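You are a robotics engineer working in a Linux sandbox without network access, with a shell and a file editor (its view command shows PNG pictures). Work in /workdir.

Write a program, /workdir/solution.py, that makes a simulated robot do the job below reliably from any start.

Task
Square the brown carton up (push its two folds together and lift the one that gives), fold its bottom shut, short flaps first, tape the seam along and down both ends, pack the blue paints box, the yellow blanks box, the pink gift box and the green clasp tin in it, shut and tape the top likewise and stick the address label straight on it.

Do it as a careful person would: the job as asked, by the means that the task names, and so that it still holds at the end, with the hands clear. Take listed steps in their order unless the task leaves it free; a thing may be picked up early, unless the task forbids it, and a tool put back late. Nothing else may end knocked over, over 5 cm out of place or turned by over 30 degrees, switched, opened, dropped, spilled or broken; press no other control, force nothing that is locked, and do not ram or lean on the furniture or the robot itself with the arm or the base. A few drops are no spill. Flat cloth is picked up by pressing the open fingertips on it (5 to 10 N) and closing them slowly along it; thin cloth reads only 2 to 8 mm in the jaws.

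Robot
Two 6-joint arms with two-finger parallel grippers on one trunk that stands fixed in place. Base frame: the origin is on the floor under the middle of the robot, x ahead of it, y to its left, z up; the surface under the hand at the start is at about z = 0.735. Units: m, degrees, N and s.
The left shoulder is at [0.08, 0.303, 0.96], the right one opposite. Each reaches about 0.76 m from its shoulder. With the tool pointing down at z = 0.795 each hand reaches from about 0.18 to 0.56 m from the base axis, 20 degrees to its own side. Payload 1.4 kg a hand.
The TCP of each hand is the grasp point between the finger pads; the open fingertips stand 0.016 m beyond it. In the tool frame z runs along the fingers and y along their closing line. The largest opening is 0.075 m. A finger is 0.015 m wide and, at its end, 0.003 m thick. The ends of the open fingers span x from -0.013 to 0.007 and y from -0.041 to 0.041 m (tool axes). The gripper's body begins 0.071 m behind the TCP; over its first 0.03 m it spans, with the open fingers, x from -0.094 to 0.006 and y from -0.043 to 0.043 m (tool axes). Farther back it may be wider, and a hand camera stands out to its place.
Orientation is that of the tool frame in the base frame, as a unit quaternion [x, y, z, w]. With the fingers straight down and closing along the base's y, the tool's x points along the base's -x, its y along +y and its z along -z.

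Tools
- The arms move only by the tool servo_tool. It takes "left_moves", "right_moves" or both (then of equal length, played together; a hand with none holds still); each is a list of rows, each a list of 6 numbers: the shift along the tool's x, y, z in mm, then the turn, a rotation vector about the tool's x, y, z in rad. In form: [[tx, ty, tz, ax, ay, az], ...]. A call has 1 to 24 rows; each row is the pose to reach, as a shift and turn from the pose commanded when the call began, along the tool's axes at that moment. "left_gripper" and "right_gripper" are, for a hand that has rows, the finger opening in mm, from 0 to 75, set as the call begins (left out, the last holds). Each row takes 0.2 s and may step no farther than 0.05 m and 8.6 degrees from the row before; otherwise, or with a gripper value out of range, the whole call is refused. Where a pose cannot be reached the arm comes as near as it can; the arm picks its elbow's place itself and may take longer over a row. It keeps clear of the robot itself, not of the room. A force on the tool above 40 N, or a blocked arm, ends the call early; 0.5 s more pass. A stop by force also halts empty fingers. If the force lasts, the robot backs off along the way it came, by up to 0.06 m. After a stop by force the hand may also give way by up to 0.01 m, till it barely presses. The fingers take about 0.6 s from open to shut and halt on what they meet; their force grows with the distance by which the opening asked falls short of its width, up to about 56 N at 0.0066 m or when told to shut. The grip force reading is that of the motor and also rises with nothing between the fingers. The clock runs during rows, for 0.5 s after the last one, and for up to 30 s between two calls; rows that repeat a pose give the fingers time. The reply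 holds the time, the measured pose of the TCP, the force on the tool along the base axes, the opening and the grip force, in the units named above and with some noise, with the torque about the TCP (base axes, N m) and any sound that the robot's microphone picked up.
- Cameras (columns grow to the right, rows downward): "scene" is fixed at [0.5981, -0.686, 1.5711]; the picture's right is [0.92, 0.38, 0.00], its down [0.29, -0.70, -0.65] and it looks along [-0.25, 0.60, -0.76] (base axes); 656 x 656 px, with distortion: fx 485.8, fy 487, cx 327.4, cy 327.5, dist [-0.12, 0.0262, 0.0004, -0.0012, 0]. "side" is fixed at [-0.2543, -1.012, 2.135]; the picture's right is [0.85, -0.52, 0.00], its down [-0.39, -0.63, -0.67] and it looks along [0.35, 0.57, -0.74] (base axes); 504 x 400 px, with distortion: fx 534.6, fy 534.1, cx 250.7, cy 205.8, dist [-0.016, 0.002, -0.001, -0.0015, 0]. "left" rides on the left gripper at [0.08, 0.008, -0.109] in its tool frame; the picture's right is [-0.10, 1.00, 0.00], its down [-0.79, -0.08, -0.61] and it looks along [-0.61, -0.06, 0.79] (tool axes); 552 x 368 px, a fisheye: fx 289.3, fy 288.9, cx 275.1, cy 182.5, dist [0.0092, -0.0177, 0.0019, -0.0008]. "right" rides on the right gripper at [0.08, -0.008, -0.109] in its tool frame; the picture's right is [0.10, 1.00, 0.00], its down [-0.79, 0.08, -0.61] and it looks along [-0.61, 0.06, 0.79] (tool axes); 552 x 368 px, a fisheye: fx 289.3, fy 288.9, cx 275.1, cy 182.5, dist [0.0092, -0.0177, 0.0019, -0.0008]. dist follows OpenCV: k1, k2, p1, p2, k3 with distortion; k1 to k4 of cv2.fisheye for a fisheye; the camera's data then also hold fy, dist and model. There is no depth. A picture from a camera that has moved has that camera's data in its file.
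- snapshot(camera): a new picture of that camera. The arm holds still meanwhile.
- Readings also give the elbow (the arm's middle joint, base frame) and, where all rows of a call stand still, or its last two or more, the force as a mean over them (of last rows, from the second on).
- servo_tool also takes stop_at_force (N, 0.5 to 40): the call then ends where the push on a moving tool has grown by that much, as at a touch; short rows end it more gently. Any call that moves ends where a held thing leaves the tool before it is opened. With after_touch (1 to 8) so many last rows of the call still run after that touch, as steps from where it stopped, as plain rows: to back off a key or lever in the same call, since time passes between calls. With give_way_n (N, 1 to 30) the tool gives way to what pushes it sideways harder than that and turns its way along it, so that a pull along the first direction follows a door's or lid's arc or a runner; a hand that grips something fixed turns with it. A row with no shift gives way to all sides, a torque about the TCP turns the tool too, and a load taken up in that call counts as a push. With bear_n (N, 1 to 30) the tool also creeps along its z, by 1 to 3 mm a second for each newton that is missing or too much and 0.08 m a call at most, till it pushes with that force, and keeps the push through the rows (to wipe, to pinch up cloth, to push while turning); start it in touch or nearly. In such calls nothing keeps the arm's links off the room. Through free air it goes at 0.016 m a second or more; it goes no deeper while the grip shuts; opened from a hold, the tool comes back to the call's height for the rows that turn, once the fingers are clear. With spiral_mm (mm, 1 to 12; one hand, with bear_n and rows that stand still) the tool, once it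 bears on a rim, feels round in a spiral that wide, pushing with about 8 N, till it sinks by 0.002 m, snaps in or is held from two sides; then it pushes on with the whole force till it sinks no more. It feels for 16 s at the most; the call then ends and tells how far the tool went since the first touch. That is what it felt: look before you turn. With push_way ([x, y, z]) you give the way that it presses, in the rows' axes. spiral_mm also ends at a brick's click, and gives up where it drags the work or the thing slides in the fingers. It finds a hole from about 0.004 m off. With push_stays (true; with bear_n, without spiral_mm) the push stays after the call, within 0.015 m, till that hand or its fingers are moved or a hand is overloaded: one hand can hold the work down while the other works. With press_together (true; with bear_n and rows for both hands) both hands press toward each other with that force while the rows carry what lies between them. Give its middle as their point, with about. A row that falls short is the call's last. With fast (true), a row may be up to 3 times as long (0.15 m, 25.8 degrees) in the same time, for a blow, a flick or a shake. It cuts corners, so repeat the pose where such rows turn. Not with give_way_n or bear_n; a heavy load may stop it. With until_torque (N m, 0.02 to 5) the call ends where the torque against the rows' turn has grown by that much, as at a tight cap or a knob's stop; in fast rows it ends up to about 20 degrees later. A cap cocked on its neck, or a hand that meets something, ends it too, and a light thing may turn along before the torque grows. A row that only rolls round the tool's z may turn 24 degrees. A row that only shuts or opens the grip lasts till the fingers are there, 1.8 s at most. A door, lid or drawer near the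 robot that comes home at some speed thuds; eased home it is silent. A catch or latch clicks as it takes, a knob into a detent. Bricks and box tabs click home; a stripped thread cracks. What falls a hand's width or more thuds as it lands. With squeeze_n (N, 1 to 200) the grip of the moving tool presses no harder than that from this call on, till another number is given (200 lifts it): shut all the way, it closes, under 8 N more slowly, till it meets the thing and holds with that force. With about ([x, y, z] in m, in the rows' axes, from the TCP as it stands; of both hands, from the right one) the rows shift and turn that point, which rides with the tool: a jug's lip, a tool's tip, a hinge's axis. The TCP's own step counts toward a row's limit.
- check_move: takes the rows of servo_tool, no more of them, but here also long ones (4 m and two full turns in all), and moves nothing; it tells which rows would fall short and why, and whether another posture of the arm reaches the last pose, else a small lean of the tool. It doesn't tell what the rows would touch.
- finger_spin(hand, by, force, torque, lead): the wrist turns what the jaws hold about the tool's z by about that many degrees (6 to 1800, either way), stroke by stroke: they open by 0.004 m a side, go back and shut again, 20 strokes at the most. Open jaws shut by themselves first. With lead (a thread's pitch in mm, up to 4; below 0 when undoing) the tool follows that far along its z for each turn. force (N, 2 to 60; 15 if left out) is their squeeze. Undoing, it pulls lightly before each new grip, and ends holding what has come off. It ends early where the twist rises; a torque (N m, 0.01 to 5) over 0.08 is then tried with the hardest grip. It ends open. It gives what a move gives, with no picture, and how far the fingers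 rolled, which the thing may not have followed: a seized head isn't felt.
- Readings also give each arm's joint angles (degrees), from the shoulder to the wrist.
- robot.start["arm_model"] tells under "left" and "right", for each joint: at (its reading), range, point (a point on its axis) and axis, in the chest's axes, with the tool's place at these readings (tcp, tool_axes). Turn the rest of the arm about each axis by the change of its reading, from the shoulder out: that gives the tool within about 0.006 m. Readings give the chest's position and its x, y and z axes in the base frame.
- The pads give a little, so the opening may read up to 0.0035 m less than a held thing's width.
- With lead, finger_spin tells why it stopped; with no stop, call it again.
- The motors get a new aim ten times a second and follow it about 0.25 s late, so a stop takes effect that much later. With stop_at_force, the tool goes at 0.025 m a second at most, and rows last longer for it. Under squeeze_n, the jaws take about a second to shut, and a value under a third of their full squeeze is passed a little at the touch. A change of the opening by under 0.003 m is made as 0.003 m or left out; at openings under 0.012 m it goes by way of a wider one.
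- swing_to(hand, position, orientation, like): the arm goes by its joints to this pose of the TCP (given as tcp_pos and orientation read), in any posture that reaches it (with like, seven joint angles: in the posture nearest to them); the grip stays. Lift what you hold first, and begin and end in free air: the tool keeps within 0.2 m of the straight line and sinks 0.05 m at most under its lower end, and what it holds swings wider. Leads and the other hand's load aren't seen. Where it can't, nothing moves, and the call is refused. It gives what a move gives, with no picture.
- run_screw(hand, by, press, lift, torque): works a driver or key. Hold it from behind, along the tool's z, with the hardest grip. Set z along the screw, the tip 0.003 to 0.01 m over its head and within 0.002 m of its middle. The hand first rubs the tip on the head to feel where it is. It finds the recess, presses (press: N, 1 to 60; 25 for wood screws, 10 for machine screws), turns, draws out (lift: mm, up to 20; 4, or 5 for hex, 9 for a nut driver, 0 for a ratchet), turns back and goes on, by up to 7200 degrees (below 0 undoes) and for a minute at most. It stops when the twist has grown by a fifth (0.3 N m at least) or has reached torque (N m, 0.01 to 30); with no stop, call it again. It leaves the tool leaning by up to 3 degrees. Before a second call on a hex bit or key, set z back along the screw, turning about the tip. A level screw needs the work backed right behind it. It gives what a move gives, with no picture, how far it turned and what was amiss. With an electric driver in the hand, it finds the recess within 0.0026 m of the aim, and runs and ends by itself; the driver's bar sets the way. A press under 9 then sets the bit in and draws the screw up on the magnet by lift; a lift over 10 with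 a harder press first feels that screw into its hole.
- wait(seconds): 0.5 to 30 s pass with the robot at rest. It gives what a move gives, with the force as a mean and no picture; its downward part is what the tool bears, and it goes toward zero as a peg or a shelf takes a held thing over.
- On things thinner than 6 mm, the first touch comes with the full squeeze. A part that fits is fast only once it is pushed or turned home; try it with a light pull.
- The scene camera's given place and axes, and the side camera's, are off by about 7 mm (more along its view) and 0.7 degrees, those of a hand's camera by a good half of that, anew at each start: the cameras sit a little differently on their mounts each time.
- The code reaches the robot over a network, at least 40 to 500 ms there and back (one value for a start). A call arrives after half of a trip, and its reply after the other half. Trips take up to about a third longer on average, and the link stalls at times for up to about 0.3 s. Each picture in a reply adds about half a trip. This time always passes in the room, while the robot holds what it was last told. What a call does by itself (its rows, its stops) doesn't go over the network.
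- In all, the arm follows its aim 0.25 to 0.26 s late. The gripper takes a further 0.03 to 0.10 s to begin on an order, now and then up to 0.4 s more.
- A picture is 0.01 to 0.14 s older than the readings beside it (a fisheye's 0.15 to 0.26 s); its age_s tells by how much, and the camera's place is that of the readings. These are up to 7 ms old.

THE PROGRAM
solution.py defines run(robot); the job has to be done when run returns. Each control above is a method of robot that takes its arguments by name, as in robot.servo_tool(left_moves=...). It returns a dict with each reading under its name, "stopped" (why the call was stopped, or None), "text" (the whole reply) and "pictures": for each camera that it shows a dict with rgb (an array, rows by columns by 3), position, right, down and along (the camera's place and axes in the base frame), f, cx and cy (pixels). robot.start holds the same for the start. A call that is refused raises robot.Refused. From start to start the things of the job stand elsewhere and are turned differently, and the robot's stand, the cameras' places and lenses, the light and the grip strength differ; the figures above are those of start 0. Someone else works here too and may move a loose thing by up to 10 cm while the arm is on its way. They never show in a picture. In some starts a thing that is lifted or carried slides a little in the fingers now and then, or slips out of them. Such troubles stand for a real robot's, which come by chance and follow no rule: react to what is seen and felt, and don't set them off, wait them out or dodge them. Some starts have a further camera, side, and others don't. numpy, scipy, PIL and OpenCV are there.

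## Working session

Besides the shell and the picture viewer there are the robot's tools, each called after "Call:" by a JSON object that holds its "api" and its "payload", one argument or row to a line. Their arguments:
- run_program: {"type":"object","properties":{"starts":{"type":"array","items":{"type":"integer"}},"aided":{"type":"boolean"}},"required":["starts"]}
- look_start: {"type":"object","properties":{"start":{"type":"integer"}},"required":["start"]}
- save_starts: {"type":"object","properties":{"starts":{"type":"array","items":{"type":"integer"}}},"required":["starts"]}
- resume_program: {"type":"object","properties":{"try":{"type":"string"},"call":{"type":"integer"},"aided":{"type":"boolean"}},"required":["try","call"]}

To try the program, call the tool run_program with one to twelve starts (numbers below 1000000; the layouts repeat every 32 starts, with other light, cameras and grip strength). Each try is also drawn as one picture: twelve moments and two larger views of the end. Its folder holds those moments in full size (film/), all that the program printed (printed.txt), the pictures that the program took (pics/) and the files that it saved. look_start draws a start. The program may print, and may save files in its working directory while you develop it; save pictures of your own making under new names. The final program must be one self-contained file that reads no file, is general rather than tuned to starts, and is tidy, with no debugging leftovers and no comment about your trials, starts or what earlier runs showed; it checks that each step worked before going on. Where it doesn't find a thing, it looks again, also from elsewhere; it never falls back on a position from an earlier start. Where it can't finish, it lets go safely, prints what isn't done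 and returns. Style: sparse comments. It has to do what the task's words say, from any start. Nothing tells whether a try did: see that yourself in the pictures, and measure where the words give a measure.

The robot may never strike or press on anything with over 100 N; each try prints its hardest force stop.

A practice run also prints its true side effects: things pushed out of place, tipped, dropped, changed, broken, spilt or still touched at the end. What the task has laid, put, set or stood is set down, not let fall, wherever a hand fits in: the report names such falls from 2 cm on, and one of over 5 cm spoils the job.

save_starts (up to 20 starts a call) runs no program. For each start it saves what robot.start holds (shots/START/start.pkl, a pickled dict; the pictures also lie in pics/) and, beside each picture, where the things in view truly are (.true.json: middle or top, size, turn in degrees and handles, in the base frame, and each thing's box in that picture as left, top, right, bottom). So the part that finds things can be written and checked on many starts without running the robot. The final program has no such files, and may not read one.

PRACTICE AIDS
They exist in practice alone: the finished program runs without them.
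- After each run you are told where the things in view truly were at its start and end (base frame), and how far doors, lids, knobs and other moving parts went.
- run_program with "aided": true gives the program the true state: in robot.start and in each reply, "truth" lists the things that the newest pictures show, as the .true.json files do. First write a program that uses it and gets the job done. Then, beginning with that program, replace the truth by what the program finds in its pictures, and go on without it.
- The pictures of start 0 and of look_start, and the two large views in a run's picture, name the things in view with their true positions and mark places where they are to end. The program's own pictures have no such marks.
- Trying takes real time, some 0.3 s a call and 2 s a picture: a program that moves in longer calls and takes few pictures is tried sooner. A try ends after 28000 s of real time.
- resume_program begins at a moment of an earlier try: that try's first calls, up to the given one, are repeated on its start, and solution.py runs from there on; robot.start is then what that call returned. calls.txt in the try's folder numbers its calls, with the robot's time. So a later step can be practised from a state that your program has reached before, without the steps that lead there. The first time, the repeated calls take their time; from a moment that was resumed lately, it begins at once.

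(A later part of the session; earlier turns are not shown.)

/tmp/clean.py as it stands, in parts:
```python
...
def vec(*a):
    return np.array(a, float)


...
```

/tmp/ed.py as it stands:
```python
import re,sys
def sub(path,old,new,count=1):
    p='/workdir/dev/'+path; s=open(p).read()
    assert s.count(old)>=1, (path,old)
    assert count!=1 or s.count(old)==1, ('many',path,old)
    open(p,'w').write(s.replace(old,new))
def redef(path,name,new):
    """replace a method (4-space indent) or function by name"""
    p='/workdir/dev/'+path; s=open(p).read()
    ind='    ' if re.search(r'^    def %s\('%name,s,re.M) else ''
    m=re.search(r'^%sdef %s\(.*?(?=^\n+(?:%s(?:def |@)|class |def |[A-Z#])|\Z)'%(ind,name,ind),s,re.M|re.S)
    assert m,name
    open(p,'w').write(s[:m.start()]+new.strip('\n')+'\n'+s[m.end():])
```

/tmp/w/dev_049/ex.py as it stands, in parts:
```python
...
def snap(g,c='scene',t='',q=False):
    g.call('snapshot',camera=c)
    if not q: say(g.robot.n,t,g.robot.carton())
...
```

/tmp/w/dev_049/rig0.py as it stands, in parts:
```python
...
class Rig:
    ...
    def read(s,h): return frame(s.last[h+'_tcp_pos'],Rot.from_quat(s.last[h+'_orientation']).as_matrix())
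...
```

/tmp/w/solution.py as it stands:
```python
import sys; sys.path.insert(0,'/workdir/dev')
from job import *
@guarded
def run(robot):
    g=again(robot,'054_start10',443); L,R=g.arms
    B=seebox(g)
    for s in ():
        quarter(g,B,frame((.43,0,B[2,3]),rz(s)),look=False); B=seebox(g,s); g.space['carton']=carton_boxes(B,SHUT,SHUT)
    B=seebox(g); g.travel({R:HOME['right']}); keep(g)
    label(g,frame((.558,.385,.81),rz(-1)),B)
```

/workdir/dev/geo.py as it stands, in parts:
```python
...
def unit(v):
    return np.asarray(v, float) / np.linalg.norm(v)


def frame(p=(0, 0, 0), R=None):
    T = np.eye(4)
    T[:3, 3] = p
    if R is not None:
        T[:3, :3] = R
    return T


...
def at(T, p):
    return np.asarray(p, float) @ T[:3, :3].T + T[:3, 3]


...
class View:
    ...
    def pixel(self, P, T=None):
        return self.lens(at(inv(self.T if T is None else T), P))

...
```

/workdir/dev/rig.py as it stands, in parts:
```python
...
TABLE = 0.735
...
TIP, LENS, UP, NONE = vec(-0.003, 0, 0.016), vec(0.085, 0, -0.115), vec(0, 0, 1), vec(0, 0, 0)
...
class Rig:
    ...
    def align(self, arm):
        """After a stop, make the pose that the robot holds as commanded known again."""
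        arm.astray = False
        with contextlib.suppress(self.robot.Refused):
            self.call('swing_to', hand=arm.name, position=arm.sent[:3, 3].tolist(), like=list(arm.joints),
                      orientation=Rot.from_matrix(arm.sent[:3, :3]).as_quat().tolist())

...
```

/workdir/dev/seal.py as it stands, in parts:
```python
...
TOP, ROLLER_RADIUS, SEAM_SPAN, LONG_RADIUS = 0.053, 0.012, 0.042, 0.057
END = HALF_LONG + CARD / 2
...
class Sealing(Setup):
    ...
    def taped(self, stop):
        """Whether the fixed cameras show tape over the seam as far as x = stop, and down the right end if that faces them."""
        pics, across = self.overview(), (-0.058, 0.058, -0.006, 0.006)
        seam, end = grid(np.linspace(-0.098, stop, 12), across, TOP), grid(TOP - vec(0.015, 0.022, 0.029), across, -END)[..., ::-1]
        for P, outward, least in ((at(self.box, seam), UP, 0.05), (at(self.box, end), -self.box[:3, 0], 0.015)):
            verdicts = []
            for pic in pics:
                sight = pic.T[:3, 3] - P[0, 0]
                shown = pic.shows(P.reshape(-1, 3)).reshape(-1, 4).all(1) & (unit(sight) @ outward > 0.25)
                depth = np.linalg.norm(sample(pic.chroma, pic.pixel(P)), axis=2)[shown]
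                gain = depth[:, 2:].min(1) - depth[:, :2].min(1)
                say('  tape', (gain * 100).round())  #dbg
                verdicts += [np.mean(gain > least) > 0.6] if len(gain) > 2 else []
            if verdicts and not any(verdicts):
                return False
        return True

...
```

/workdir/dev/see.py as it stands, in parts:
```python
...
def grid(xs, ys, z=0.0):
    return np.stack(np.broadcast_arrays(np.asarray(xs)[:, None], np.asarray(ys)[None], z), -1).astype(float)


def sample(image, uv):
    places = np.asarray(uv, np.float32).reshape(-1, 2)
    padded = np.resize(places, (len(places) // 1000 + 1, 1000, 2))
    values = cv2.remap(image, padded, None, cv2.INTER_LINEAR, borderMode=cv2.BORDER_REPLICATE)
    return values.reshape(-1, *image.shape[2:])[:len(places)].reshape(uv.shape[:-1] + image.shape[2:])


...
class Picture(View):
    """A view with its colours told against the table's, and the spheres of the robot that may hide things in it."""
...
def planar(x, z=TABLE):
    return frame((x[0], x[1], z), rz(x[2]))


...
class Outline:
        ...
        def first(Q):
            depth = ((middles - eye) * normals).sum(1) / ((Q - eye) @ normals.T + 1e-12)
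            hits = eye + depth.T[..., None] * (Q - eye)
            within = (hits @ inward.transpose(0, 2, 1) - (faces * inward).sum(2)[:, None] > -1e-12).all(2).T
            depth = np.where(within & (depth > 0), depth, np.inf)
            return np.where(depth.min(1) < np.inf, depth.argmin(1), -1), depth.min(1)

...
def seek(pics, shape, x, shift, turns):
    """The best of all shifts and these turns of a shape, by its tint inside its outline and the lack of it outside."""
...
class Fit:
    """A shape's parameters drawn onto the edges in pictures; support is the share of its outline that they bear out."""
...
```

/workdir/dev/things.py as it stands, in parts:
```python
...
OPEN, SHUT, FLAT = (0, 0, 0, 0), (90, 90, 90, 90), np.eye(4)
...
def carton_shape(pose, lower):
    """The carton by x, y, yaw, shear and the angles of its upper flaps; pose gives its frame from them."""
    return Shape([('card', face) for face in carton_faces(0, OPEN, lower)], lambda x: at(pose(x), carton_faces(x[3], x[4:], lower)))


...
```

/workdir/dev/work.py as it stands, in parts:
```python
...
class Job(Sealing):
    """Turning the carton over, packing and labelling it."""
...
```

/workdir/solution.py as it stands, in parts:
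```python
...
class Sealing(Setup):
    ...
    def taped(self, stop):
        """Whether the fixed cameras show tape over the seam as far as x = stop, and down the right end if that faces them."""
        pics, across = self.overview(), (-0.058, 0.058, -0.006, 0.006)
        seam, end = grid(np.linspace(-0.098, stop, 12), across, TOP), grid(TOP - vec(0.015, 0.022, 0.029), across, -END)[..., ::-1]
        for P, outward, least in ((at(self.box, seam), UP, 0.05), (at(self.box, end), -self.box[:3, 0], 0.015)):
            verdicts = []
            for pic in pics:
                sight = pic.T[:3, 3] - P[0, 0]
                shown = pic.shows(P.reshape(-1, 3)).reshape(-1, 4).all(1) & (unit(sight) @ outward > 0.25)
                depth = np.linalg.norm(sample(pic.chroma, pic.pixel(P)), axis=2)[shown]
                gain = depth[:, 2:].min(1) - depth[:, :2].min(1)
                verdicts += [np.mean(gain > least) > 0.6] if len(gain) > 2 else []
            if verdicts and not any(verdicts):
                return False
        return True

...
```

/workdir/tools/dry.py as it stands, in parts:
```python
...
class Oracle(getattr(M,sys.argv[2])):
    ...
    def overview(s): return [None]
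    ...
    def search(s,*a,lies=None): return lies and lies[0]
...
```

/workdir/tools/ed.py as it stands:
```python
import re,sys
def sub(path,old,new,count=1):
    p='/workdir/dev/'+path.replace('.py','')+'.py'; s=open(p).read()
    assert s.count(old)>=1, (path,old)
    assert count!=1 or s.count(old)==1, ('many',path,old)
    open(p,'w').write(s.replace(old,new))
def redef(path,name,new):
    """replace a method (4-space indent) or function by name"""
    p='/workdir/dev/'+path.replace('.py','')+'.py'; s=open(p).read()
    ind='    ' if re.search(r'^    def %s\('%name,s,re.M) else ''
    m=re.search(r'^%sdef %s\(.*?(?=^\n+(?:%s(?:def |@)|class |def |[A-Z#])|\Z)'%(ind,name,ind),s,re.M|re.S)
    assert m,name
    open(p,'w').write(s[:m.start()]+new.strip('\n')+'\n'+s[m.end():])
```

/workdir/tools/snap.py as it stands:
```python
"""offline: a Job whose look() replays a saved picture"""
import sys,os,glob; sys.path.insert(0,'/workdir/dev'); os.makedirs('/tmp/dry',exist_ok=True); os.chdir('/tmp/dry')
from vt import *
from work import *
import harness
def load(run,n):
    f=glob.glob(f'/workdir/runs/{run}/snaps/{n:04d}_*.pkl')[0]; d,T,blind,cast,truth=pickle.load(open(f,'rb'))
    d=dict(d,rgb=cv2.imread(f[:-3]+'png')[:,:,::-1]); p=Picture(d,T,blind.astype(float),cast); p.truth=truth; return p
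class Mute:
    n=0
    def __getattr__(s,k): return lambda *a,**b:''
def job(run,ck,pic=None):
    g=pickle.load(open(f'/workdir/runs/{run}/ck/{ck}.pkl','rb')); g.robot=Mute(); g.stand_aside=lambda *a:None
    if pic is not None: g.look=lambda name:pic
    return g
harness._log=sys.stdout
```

```bash
cd /workdir; grep -n "class View" -A22 dev/geo.py dev/rig.py | head -40; cat > tools/corner.py <<'EOF'
exec(open('/workdir/tools/snap.py').read())
import re,json
num=lambda f:int(re.search(r'/(\d+)_',f[f.rindex('/'):])[1])
def picture(f,first):
    d=json.load(open(f[:-4]+'.json' if os.path.exists(f[:-4]+'.json') else first[:-4]+'.json'))
    d=dict(d,rgb=cv2.imread(f)[:,:,::-1]); d.setdefault('f',d.get('fx'))
    T=frame(d['position'],np.column_stack([d['right'],d['down'],d['along']]))
    return Picture(d,T,np.array([[5,5,5,0.01]]))
for run in sys.argv[1:]:
    files=sorted(glob.glob(f'/workdir/runs/{run}/pics/*_scene.png'),key=num); ns=[num(f) for f in files]
    st=2 if glob.glob(f'/workdir/runs/{run}/pics/*_side.png') else 1
    for i in range(1,len(ns)-2):
        if ns[i]-ns[i-1]>=36 and ns[i+1]-ns[i]==st and ns[i+2]-ns[i+1]==st and ns[i]>200:
            pic=picture(files[i+2],files[0]); best=None
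            for high,lower in ((0.127,OPEN),(0.053,SHUT)):
                shape=carton_shape(lambda x:planar(x,TABLE+high),lower)
                x=seek([pic],shape,np.r_[0.43,0,112,0,SHUT],0.06,range(-16,17,4))
                fit=Fit([pic],shape,x,(0.03,0.03,10,2,0,0,0,0),(9,6,4,3,2.5))
                if best is None or fit.support*fit.count>best[0].support*best[0].count: best=fit,high
            fit,high=best; B=planar(fit.x,TABLE+high); across=(-0.058,0.058,-0.006,0.006); out=[]
            for P,o in ((grid(TOP-np.arange(0.02,0,-0.003),across,-END)[...,::-1],-B[:3,0]),(grid(np.arange(-0.111,-0.092,0.002),across,TOP),UP)):
                P=at(B,P); depth=np.linalg.norm(sample(pic.chroma,pic.pixel(P)),axis=2)
                out.append(' '.join('%3d'%g for g in 100*(depth[:,2:].min(1)-depth[:,:2].min(1)))+' (%.2f)'%(unit(pic.T[:3,3]-P[0,0])@o))
            print(run[-3:],ns[i+2],high,'%.2f'%fit.support,' | '.join(out),flush=True)
EOF
export OMP_NUM_THREADS=1; grep -n "END\b\|HALF_LONG" dev/things.py | head -3; (python3 tools/corner.py $(ls runs | grep "^107_") > /tmp/c1.txt 2>&1 &); (python3 tools/corner.py $(ls runs | grep "^108_") > /tmp/c2.txt 2>&1 &); python3 tools/corner.py $(ls runs | grep "^112_"); sleep 3; cat /tmp/c1.txt /tmp/c2.txt
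```

```text
dev/geo.py:87:class View:
dev/geo.py-88-    """One picture with its lens and pose."""
dev/geo.py-89-
dev/geo.py-90-    def __init__(self, pic):
dev/geo.py-91-        self.rgb = np.ascontiguousarray(pic['rgb'])
dev/geo.py-92-        axes = np.column_stack([pic['right'], pic['down'], pic['along']])
dev/geo.py-93-        self.T = frame(pic['position'], Rot.from_matrix(axes).as_matrix())
dev/geo.py-94-        self.f = vec(pic['f'], pic.get('fy', pic['f']))
dev/geo.py-95-        self.c = vec(pic['cx'], pic['cy'])
dev/geo.py-96-        self.k = np.array(pic.get('dist', np.zeros(5)), float)
dev/geo.py-97-        self.fisheye = pic.get('model') == 'fisheye'
dev/geo.py-98-        self.h, self.w = self.rgb.shape[:2]
dev/geo.py-99-
dev/geo.py-100-    def lens(self, P):
dev/geo.py-101-        k = self.k
dev/geo.py-102-        if self.fisheye:
dev/geo.py-103-            r = np.hypot(P[..., 0], P[..., 1]) + 1e-12
dev/geo.py-104-            t = np.arctan2(r, P[..., 2])
dev/geo.py-105-            u = np.minimum(t, 1.4) ** 2
dev/geo.py-106-            s = t * (1 + u * (k[0] + u * (k[1] + u * (k[2] + u * k[3])))) / r
dev/geo.py-107-            return P[..., :2] * s[..., None] * self.f + self.c
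dev/geo.py-108-        z = np.maximum(P[..., 2], 1e-3)
dev/geo.py-109-        x, y = P[..., 0] / z, P[..., 1] / z
3:HALF_LONG, HALF_SHORT, FLAP, CARD = 0.11, 0.075, 0.076, 0.0035
26:        a, b = (vec(i * HALF_LONG, 0, 0) + j * across for i, j in pair)
352 329 0.127 0.98  22  21  22  30  39  37  37 (0.51) |  43  50  57  57  56  55  55  54  55  56 (0.79)
352 440 0.127 0.94  29  26  24  24  30  31  28 (0.53) |  34  38  55  56  56  53  52  51  51  53 (0.79)
352 734 0.053 0.94  24  24  28  30  33  30  24 (0.50) |  31  40  49  54  54  50  50  49  49  49 (0.82)
352 845 0.053 0.90  25  25  24  26  31  33  29 (0.50) |  32  40  50  53  52  51  50  49  48  49 (0.82)
353 335 0.127 0.97  21  21  20  24  28  23  21 (0.46) |  29  41  52  52  52  51  52  51  50  50 (0.80)
353 451 0.127 0.93  24  25  25  25  29  25  22 (0.48) |  33  44  53  52  53  51  50  52  51  51 (0.80)
353 773 0.053 0.94  22  23  24  25  29  27  22 (0.42) |  29  40  46  46  48  45  43  44  46  47 (0.83)
353 907 0.053 0.89   1   1   1   0   1   1   0 (0.45) |   0   0   0   0  -1   0   1   0   0   0 (0.83)
353 959 0.053 0.91  22  22  24  25  26  24  22 (0.45) |  28  41  48  48  48  44  45  46  45  45 (0.83)
354 307 0.127 0.98  25  23  23  28  31  22  18 (0.59) |  23  35  45  47  50  50  49  49  49  49 (0.78)
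354 420 0.127 0.91  27  28  27  30  35  28  16 (0.59) |  22  32  43  47  49  50  49  48  48  47 (0.79)
354 692 0.053 0.74   0   0   0   2   0  -1   0 (0.55) |   3   1  -4  -5  -4  -3   0   2   2   0 (0.81)
354 752 0.053 0.81   8   2   0   2   1  -1  -2 (0.55) |   0   0   0   0   1   0   1   1   4  11 (0.81)
354 870 0.053 0.87  23  25  27  28  28  24  14 (0.56) |  14  24  37  44  46  48  48  47  45  45 (0.81)
360 358 0.127 0.96   6   8  18  24  25  15  12 (0.40) |  24  44  59  60  62  61  60  61  60  59 (0.74)
360 473 0.127 0.94  12  12  17  27  30  23  11 (0.44) |  22  43  57  60  62  63  61  60  60  60 (0.75)
360 787 0.053 0.88  10  11  10  12  15  13  17 (0.37) |  30  45  56  59  61  60  59  58  58  59 (0.78)
360 899 0.053 0.84  12  12  12  17  20  16  14 (0.42) |  25  42  55  60  62  61  60  60  60  59 (0.78)
362 293 0.127 0.95  26  27  26  26  32  37  33 (0.60) |  37  44  53  55  56  54  54  54  52  53 (0.75)
362 402 0.127 0.74  28  28  28  29  36  43  30 (0.61) |  31  38  50  58  57  53  51  51  50  50 (0.76)
362 721 0.053 0.69  22  25  28  27  32  33  28 (0.57) |  33  40  49  52  53  50  49  49  50  50 (0.78)
362 830 0.053 0.70  24  24  26  26  31  33  28 (0.59) |  32  38  50  53  54  54  53  52  51  51 (0.78)
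362 878 0.053 0.74  29  27  25  26  32  32  23 (0.59) |  29  38  48  53  51  51  51  51  51  51 (0.78)
362 931 0.053 0.76  25  26  28  30  31  30  23 (0.59) |  28  35  46  51  52  52  51  51  51  51 (0.78)
364 320 0.127 0.84   5   8  13  20  25  27  32 (0.25) |  43  52  60  63  60  59  58  58  58  59 (0.80)
364 433 0.127 0.81   9  11  16  22  28  32  37 (0.30) |  47  57  61  62  62  61  59  59  57  57 (0.81)
364 749 0.053 0.86   9  11  14  20  25  30  35 (0.28) |  45  52  55  57  56  55  56  56  55  55 (0.84)
364 864 0.053 0.83   9  11  14  18  21  23  31 (0.28) |  43  52  56  60  58  56  56  56  55  56 (0.83)
323 345 0.127 0.83  16  15  18  23  30  38  42 (0.48) |  47  53  61  63  62  62  62  63  63  61 (0.65)
323 458 0.127 0.93  20  19  20  23  30  33  35 (0.51) |  41  52  61  63  61  59  60  61  61  62 (0.65)
323 753 0.053 0.93  15  15  18  19  30  33  36 (0.49) |  42  49  58  60  60  61  61  59  60  61 (0.69)
323 870 0.053 0.94  22  23  23  27  36  45  47 (0.52) |  47  52  58  60  60  60  59  59  59  58 (0.69)
331 479 0.127 0.99  25  26  25  24  29  42  44 (0.56) |  39  44  56  59  61  61  60  59  57  57 (0.44)
331 591 0.127 0.95  27  26  27  27  30  43  34 (0.63) |  30  38  53  59  61  61  60  60  59  59 (0.45)
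331 878 0.053 0.92  23  23  23  22  25  33  28 (0.57) |  28  37  52  61  63  61  59  59  59  59 (0.51)
331 992 0.053 0.90  25  25  26  25  25  35  34 (0.60) |  31  38  52  59  62  61  60  58  58  59 (0.51)
337 327 0.127 0.97   6   6   7  11  15  17  23 (0.37) |  36  48  56  60  60  59  58  57  57  58 (0.76)
337 445 0.127 0.90  12  13  14  16  21  28  31 (0.41) |  37  48  54  59  59  57  57  57  56  55 (0.77)
337 733 0.053 0.88  10  10  11  16  22  24  26 (0.38) |  35  47  53  56  57  56  56  54  54  56 (0.79)
337 849 0.053 0.83  15  16  16  17  21  26  30 (0.40) |  37  48  54  55  56  56  55  53  52  54 (0.80)
340 309 0.127 0.84  42  42  43  47  49  49  47 (-0.30) |  47  49  44  42  42  41  41  42  42  41 (0.80)
340 420 0.127 0.90  41  41  41  45  49  49  45 (-0.35) |  47  50  47  43  41  41  41  40  39  40 (0.80)
340 703 0.053 0.84  34  36  39  41  41  41  39 (-0.33) |  40  39  37  36  35  35  36  35  35  36 (0.82)
340 814 0.053 0.83  37  38  39  40  41  41  40 (-0.31) |  40  41  39  38  37  37  36  36  35  35 (0.82)
345 327 0.127 0.85  26  27  28  31  45  47  34 (0.61) |  36  39  55  59  58  56  56  54  53  54 (0.74)
345 441 0.127 0.69  27  27  27  26  33  41  38 (0.61) |  38  35  52  57  55  54  54  53  52  53 (0.75)
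345 780 0.053 0.75  24  25  26  27  36  39  33 (0.58) |  39  41  54  56  55  53  51  50  51  52 (0.78)
345 889 0.053 0.61   0   1   1   0   0   0   1 (0.59) |   0   0   0   0   0   0   0  -1  -1  -1 (0.78)
345 944 0.053 0.60  27  26  25  28  35  39  35 (0.59) |  32  36  45  52  53  52  51  50  50  50 (0.78)
350 349 0.127 0.96   6   9  16  21  22  14   9 (0.39) |  24  48  58  59  63  62  60  60  60  61 (0.70)
350 461 0.127 0.94  11  12  14  20  25  20   7 (0.43) |  18  41  56  59  62  61  59  59  60  61 (0.71)
350 729 0.053 0.94   9   9   9  13  15  11   7 (0.36) |  18  41  56  58  59  60  58  59  59  58 (0.74)
350 843 0.053 0.89  14  14  15  17  19  16  12 (0.40) |  17  37  55  59  59  60  58  59  59  57 (0.74)
324 328 0.127 0.97  17  17  18  24  28  22  29 (0.47) |  45  59  63  62  60  60  61  61  60  58 (0.65)
324 439 0.127 0.74  23  23  25  28  34  32  22 (0.53) |  40  55  62  61  62  60  58  57  57  57 (0.66)
324 762 0.053 0.94  23  24  23  26  35  31  35 (0.51) |  46  54  61  61  59  60  59  59  58  57 (0.70)
324 872 0.053 0.89  25  25  25  25  32  33  36 (0.51) |  42  48  60  61  59  59  59  59  58  57 (0.71)
335 309 0.127 0.94  26  27  27  22  15  15  19 (0.44) |  27  34  36  39  39  37  37  37  38  38 (0.85)
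335 423 0.127 0.84  25  26  27  28  27  19  15 (0.45) |  17  24  30  34  36  37  36  35  36  37 (0.85)
335 723 0.053 0.80   1   1   2   1   0  -1  -1 (0.40) |   0  -1  -4  -4  -5   0   3   1   3   2 (0.87)
335 885 0.053 0.86  18  19  21  24  22  17  12 (0.40) |  15  23  30  33  34  36  34  34  34  34 (0.87)
335 998 0.053 0.79  21  21  22  24  24  18  13 (0.42) |  15  22  28  31  31  34  33  32  32  32 (0.87)
336 373 0.127 0.97   5   5   8  21  25  24  11 (0.39) |  25  47  62  61  64  65  62  62  62  61 (0.67)
336 485 0.127 0.92  11  12  12  22  31  31  17 (0.44) |  21  41  58  63  65  65  63  63  63  63 (0.68)
336 789 0.053 0.88   7   7   7  11  18  17  10 (0.36) |  20  43  59  62  64  63  60  61  60  60 (0.71)
336 904 0.053 0.83  12  11  12  16  21  18   9 (0.41) |  20  41  59  62  63  63  61  61  61  61 (0.71)
339 372 0.127 0.92   3   3   4  11  20  23  23 (0.34) |  33  47  60  65  66  66  64  64  64  64 (0.60)
339 481 0.127 0.77   7   7   8  12  22  28  30 (0.38) |  34  46  58  66  66  67  66  65  64  62 (0.60)
339 775 0.053 0.78   7   7   7   9  13  19  23 (0.34) |  34  46  58  65  66  64  62  63  62  62 (0.65)
339 889 0.053 0.79  11  11  12  13  18  19  17 (0.36) |  25  39  55  65  66  65  64  63  63  62 (0.65)
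346 338 0.127 0.98  16  17  15  21  33  33  37 (0.43) |  45  55  63  64  63  61  61  61  62  64 (0.52)
346 453 0.127 0.93  29  29  28  33  46  43  37 (0.49) |  43  58  65  65  67  65  64  63  63  64 (0.52)
346 727 0.053 0.94  21  19  17  16  22  24  30 (0.43) |  42  51  64  64  65  63  63  64  63  62 (0.56)
346 840 0.053 0.89  26  27  25  22  26  27  33 (0.48) |  42  54  66  69  66  64  63  62  62  63 (0.56)
351 319 0.127 0.87   0   0   1   1   2   1  -3 (0.52) |  -6  -6  -7  -7  -1   4   3   0   0   0 (0.72)
351 378 0.127 0.93  23  25  25  28  35  37  42 (0.52) |  47  56  61  61  60  59  58  57  58  57 (0.72)
351 488 0.127 0.95  26  26  26  28  35  36  40 (0.55) |  47  53  61  61  60  58  57  58  58  58 (0.73)
351 780 0.053 0.95  23  24  25  27  31  32  33 (0.51) |  42  47  56  59  59  58  58  56  55  55 (0.76)
351 896 0.053 0.91  26  26  26  28  35  38  40 (0.52) |  43  49  56  59  58  57  56  56  55  54 (0.76)
```

```bash
cd /workdir; python3 - <<'EOF'
exec(open('tools/ed.py').read())
sub('seal','''        """Whether the fixed cameras show tape over the seam as far as x = stop, and down the right end if that faces them."""
        pics, across = self.overview(), (-0.058, 0.058, -0.006, 0.006)
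        seam, end = grid(np.linspace(-0.098, stop, 12), across, TOP), grid(TOP - vec(0.015, 0.022, 0.029), across, -END)[..., ::-1]
        for P, outward, least in ((at(self.box, seam), UP, 0.05), (at(self.box, end), -self.box[:3, 0], 0.015)):
''','''        """Whether the fixed cameras show tape on the seam as far as x = stop, round its right edge, and down that end if it faces them."""
        pics, B, across = self.overview(), self.box, (-0.058, 0.058, -0.006, 0.006)
        stretches = [(at(B, grid(xs, across, TOP)), UP, 0.08) for xs in (np.linspace(-0.098, stop, 12), (-0.107, -0.104, -0.101))]
        stretches += [(at(B, grid(TOP - depths, across, -END)[..., ::-1]), -B[:3, 0], 0.015)
                      for depths in (vec(0.005, 0.008, 0.011), vec(0.015, 0.022, 0.029))]
        for P, outward, least in stretches:
''')
EOF
cat > tools/tapedtest.py <<'EOF'
exec(open('/workdir/tools/snap.py').read())
import re,io,contextlib
harness._log=open('/dev/null','w')
for run in sys.argv[1:]:
    lines=open(f'/workdir/runs/{run}/log.txt').read().split('\n'); cks=glob.glob(f'/workdir/runs/{run}/ck/*.pkl')
    g=job(run,os.path.basename(sorted(cks)[-1])[:-4]); res=[]
    for i,l in enumerate(lines):
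        m=re.match(r'(\d+) carton',l)
        if m and lines[i+1].startswith('  tape'):
            n=int(m[1]); k=len(g.watching)
            ns=sorted(int(os.path.basename(f)[:4]) for f in glob.glob(f'/workdir/runs/{run}/snaps/*.pkl') if int(os.path.basename(f)[:4])>n)[:k]
            pics=[load(run,j) for j in ns]; best=None
            for high,lower in ((0.127,OPEN),(0.053,SHUT)):
                shape=carton_shape(lambda x:planar(x,TABLE+high),lower)
                fit=Fit(pics,shape,seek(pics,shape,np.r_[0.43,0,112,0,SHUT],0.06,range(-16,17,4)),(0.03,0.03,10,2,0,0,0,0),(9,6,4,3,2.5))
                if best is None or fit.support*fit.count>best[0].support*best[0].count: best=fit,high
            g.box=planar(best[0].x,TABLE+best[1]); r=[]
            for use in [pics]+[[p] for p in pics][1:]:
                g.overview=lambda:use; r.append(int(g.taped(-0.02)))
            res.append((n,r))
    print(run,res,flush=True)
EOF
export OMP_NUM_THREADS=1; python3 tools/tapedtest.py $(for r in $(ls runs | grep -E "^(10[3-6]|109)_"); do grep -lq "  tape" runs/$r/log.txt 2>/dev/null && ls runs/$r/ck/*.pkl >/dev/null 2>&1 && echo $r; done) 2>&1 | cut -c1-200 | tail -30
cat >> tools/corner.py <<'EOF'
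            g=Job.__new__(Job); g.box=B; g.overview=lambda:[pic]; harness._log=open('/dev/null','w'); print('   taped', g.taped(-0.02))
EOF
python3 tools/corner.py 112_start354 112_start364 112_start360 108_start339 108_start336| grep -v "^  tape " | cut -c1-30 | paste - -
```

```text
103_start248 [(307, [1, 1]), (421, [1, 1]), (714, [1, 1]), (832, [1, 1])]
103_start249 [(280, [1, 1]), (389, [1, 1]), (746, [1, 1]), (855, [1, 1])]
103_start260 [(277, [1, 1]), (387, [1, 1]), (694, [1, 1]), (805, [1, 1])]
105_start251 [(314, [1, 1]), (435, [1, 1]), (746, [1, 1]), (861, [1, 1])]
106_start293 [(323, [1, 1]), (435, [1, 0]), (713, [1, 0]), (825, [1, 0])]
106_start294 [(284, [1, 1]), (393, [1, 1]), (695, [1, 1]), (805, [1, 1])]
106_start303 [(274, [1, 1]), (382, [1, 1]), (666, [1, 1]), (781, [1, 1])]
106_start306 [(312, [1, 1]), (423, [1, 1]), (697, [1, 1]), (815, [1, 1])]
106_start314 [(313, [1, 1]), (422, [1, 1]), (689, [1, 1]), (801, [1, 1])]
109_start325 [(319, [1, 1]), (426, [1, 1])]
109_start326 [(293, [1, 1]), (403, [1, 1]), (747, [1, 1]), (862, [1, 1])]
109_start327 [(295, [1, 1]), (404, [1, 1]), (677, [1, 1]), (785, [1, 1])]
109_start333 [(297, [1, 1]), (409, [1, 1]), (694, [1, 1]), (807, [1, 1])]
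109_start335 [(274, [1, 1]), (389, [1, 1]), (676, [1, 1]), (790, [1, 1])]
354 307 0.127 0.98  25  23  23	   taped True
354 420 0.127 0.91  27  28  27	   taped True
354 692 0.053 0.74   0   0   0	   taped False
354 752 0.053 0.81   8   2   0	   taped False
354 870 0.053 0.87  23  25  27	   taped True
364 320 0.127 0.84   5   8  13	   taped True
364 433 0.127 0.81   9  11  16	   taped True
364 749 0.053 0.86   9  11  14	   taped True
364 864 0.053 0.83   9  11  14	   taped True
360 358 0.127 0.96   6   8  18	   taped True
360 473 0.127 0.94  12  12  17	   taped True
360 787 0.053 0.88  10  11  10	   taped True
360 899 0.053 0.84  12  12  12	   taped True
339 372 0.127 0.92   3   3   4	   taped True
339 481 0.127 0.77   7   7   8	   taped True
339 775 0.053 0.78   7   7   7	   taped True
339 889 0.053 0.79  11  11  12	   taped True
336 373 0.127 0.97   5   5   8	   taped True
336 485 0.127 0.92  11  12  12	   taped True
336 789 0.053 0.88   7   7   7	   taped True
336 904 0.053 0.83  12  11  12	   taped True
```

```bash
cd /workdir; export OMP_NUM_THREADS=1; sed -e "s#harness._log=open('/dev/null','w')##" -e "s#for use in \[pics\]+\[\[p\] for p in pics\]\[1:\]#for use in [pics[1:]]#" tools/tapedtest.py > /tmp/tt.py; python3 /tmp/tt.py 106_start293 106_start294 103_start260 | cut -c1-100; grep "  tape" runs/106_start293/log.txt; python3 - <<'EOF'
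import glob,json,numpy as np
rows=[]
for s in range(32):
    fs=[f for f in glob.glob('shots/*/pics/*_scene.json') if int(f.split('/')[1])%32==s]
    out=[]
    for f in fs[:4]:
        r=[]
        for c in ('scene','side'):
            try: p=np.array(json.load(open(f.replace('scene.json',c+'.json')))['position'])-[0.47,-0.1,0.85]
            except Exception: r.append('  -  '); continue
            r.append('%5.2f'%(p@[0.375,-0.927,0]/np.linalg.norm(p)))
        out.append('/'.join(r))
    print(s,*out)
EOF
```

```text
  tape [62. 62. 62. 62. 62. 63. 63. 63. 62. 63. 64. 64.]
  tape [55. 61. 62.]
  tape []
  tape []
  tape [63. 62. 62. 62. 63. 63. 63. 64. 63. 63. 64. 63.]
  tape [55. 61. 63.]
  tape [27. 25. 19.]
  tape [7. 1. 1.]
  tape [62. 61. 61. 61. 61. 62. 61. 61. 61. 62. 62. 62.]
  tape [52. 61. 62.]
  tape [21. 15. 10.]
  tape [ 4. -1. -2.]
  tape [61. 61. 60. 61. 61. 61. 61. 62. 62. 61. 61. 62.]
  tape [52. 60. 62.]
  tape [22. 16. 10.]
  tape [ 4.  0. -0.]
106_start293 [(323, [1]), (435, [0]), (713, [0]), (825, [0])]
  tape [22. 25. 25. 26. 29. 30. 32. 34. 36. 37. 38. 40.]
  tape [16. 19. 22.]
  tape [17. 20. 26.]
  tape [25. 24. 22.]
  tape [25. 25. 26. 27. 28. 31. 33. 34. 36. 37. 39. 40.]
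  tape [18. 22. 25.]
  tape [19. 21. 26.]
  tape [24. 23. 21.]
  tape [17. 19. 21. 22. 25. 26. 27. 29. 31. 32. 34. 35.]
  tape [14. 16. 17.]
  tape [16. 18. 22.]
  tape [21. 21. 20.]
  tape [20. 22. 21. 24. 26. 28. 29. 31. 32. 34. 36. 37.]
  tape [15. 19. 20.]
  tape [17. 20. 23.]
  tape [22. 20. 19.]
106_start294 [(284, [1]), (393, [1]), (695, [1]), (805, [1])]
  tape [42. 42. 43. 44. 44. 45. 44. 46. 48. 46. 49. 49.]
  tape [35. 41. 42.]
  tape [36. 41. 39.]
  tape [37. 37. 37.]
  tape [42. 42. 42. 43. 44. 44. 45. 45. 46. 47. 47. 48.]
  tape [34. 40. 43.]
  tape [32. 35. 35.]
  tape [33. 31. 35.]
  tape [38. 40. 40. 41. 40. 41. 42. 41. 41. 44. 45. 45.]
  tape [33. 39. 39.]
  tape [29. 32. 33.]
  tape [31. 30. 29.]
  tape [40. 39. 41. 42. 42. 43. 43. 43. 45. 45. 46. 45.]
  tape [32. 39. 40.]
  tape [32. 35. 33.]
  tape [30. 29. 30.]
103_start260 [(277, [1]), (387, [1]), (694, [1]), (805, [1])]
  tape [56. 54. 57. 57. 60. 57. 59. 60. 61. 61. 63. 62.]
  tape [62. 62. 62. 63. 62. 64. 63. 63. 64. 63. 63. 64.]
  tape [22. 20. 20.]
  tape []
  tape [54. 54. 52. 55. 57. 57. 57. 58. 60. 59. 61. 60.]
  tape [63. 62. 62. 62. 63. 63. 63. 64. 63. 63. 64. 63.]
  tape [24. 23. 24.]
  tape [7. 1. 1.]
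  tape [51. 53. 54. 56. 54. 56. 55. 56. 58. 60. 61. 61.]
  tape [62. 61. 61. 61. 61. 62. 62. 62. 62. 62.]
  tape [18. 18. 22.]
  tape [ 3. -1. -2.]
  tape [50. 50. 52. 51. 53. 56. 55. 56. 57. 57. 56. 54.]
  tape [62. 60. 60. 61. 61. 61. 61. 62. 62. 61. 61. 62.]
  tape [20. 21. 20.]
  tape [ 4.  0. -0.]
0  0.63/ 0.33  0.44/ 0.36
1 -0.65/ 0.45  0.51/ 0.61
2  0.47/ 0.16  0.61/ 0.71
3  0.56/ 0.62  0.43/ 0.64
4  0.28/-0.65  0.31/-0.33
5  0.43/ 0.46  0.72/ 0.19
6  0.56/-0.35  0.09/ 0.69  0.63/ 0.08  0.37/ 0.66
7  0.28/ 0.61  0.17/ 0.67
8  0.47/ 0.68  0.53/ 0.54
9  0.73/ 0.41 -0.41/ 0.49
10  0.71/ 0.47  0.46/ 0.43
11  0.56/ 0.60  0.66/ 0.59
12  0.48/ 0.63  0.65/-0.10
13  0.60/-0.21  0.51/ 0.72
14  0.50/ 0.71  0.68/ 0.46
15  0.42/ 0.47  0.41/ 0.60
16  0.66/ 0.41  0.52/ 0.62
17  0.44/ 0.48  0.58/ 0.72
18 -0.52/ 0.79  0.62/ 0.46
19  0.51/ 0.38  0.61/ 0.34
20  0.49/ 0.55  0.60/ 0.59
21  0.41/ 0.75  0.71/ 0.40
22  0.19/ 0.59  0.60/ 0.46
23  0.55/ 0.52  0.57/-0.22
24  0.60/ 0.70  0.58/-0.47
25  0.72/-0.11  0.27/ 0.35
26  0.60/ 0.38  0.65/ 0.32
27  0.20/ 0.23  0.48/ 0.61
28  0.45/ 0.72  0.62/ 0.31
29  0.59/-0.39 -0.46/ 0.32
30  0.33/ 0.71  0.52/ 0.60
31  0.52/ 0.57  0.67/ 0.49
```

```bash
cd /workdir; python3 - <<'EOF'
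exec(open('tools/ed.py').read())
sub('seal','(unit(sight) @ outward > 0.25)','(unit(sight) @ outward > 0.35)')
EOF
export OMP_NUM_THREADS=1; python3 tools/tapedtest.py 106_start293 109_start327 | cut -c1-200; python3 tools/dry.py work Job "$(cat /tmp/all.txt)" 14 | cut -c1-200; python3 tools/build.py clean; cp solution.py old/clean_113.py; mkdir -p old/dev13; cp dev/*.py old/dev13/; diff old/clean_112.py solution.py; grep -n "#" solution.py | cut -c1-170; python3 -c "import ast;ast.parse(open('solution.py').read())"
```

```text
106_start293 [(323, [1, 1]), (435, [1, 1]), (713, [1, 1]), (825, [1, 1])]
109_start327 [(295, [1, 1]), (404, [1, 1]), (677, [1, 1]), (785, [1, 1])]
14 989s/10s shut_short:l:arm=-18 shut_short:r:arm=-18 peel_label:l:fixed=-7 
unused: []
twice: {'SHAPES', 'LIES', 'BULK'} lines 2373 longest 155
2057,2060c2057,2062
<         """Whether the fixed cameras show tape over the seam as far as x = stop, and down the right end if that faces them."""
<         pics, across = self.overview(), (-0.058, 0.058, -0.006, 0.006)
<         seam, end = grid(np.linspace(-0.098, stop, 12), across, TOP), grid(TOP - vec(0.015, 0.022, 0.029), across, -END)[..., ::-1]
<         for P, outward, least in ((at(self.box, seam), UP, 0.05), (at(self.box, end), -self.box[:3, 0], 0.015)):
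---
>         """Whether the fixed cameras show tape on the seam as far as x = stop, round its right edge, and down that end if it faces them."""
>         pics, B, across = self.overview(), self.box, (-0.058, 0.058, -0.006, 0.006)
>         stretches = [(at(B, grid(xs, across, TOP)), UP, 0.08) for xs in (np.linspace(-0.098, stop, 12), (-0.107, -0.104, -0.101))]
>         stretches += [(at(B, grid(TOP - depths, across, -END)[..., ::-1]), -B[:3, 0], 0.015)
>                       for depths in (vec(0.005, 0.008, 0.011), vec(0.015, 0.022, 0.029))]
>         for P, outward, least in stretches:
2064c2066
<                 shown = pic.shows(P.reshape(-1, 3)).reshape(-1, 4).all(1) & (unit(sight) @ outward > 0.25)
---
>                 shown = pic.shows(P.reshape(-1, 3)).reshape(-1, 4).all(1) & (unit(sight) @ outward > 0.35)
15:# Geometry
130:# Kinematics
182:# Moving the arms
192:# With the elbow nearly straight, the joints' friction reads as a great force.
457:        # A hand that merely trails under its load counts as blocked when the call ends.
594:# Pictures and outlines
596:# Hue, its tolerance and the saturations at which a tint begins to count and counts fully, against the table's grey.
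831:# The things of the job
901:# The room that each thing takes, as boxes (middle, half sizes) in its own frame.
919:# The ways in which a thing may come to lie when it is dropped.
924:# Finding things
931:# For each thing: the tint, height and size of the patch to look for, and by how many degrees it can be turned unnoticed.
1106:            # The floor has the table's colour, but not its brightness.
1207:# Handling things
1294:        # A thing that is taken a little askew turns square to the jaws as they shut.
1482:# Squaring the carton
1762:# Shutting and taping
1766:# A folded long flap that nothing holds springs back to less than this angle.
1937:            # The flap's edge may be resting on the right hand's fingertips.
2123:# The job
2126:# For each turn of the carton about its seam, the height of its middle.
2128:# Where each of the goods enters the carton and where it ends: x, x, y, z, and its tilt away from the wall.
2230:        # The hand and its camera only fit between the short flaps at about this lean.
```

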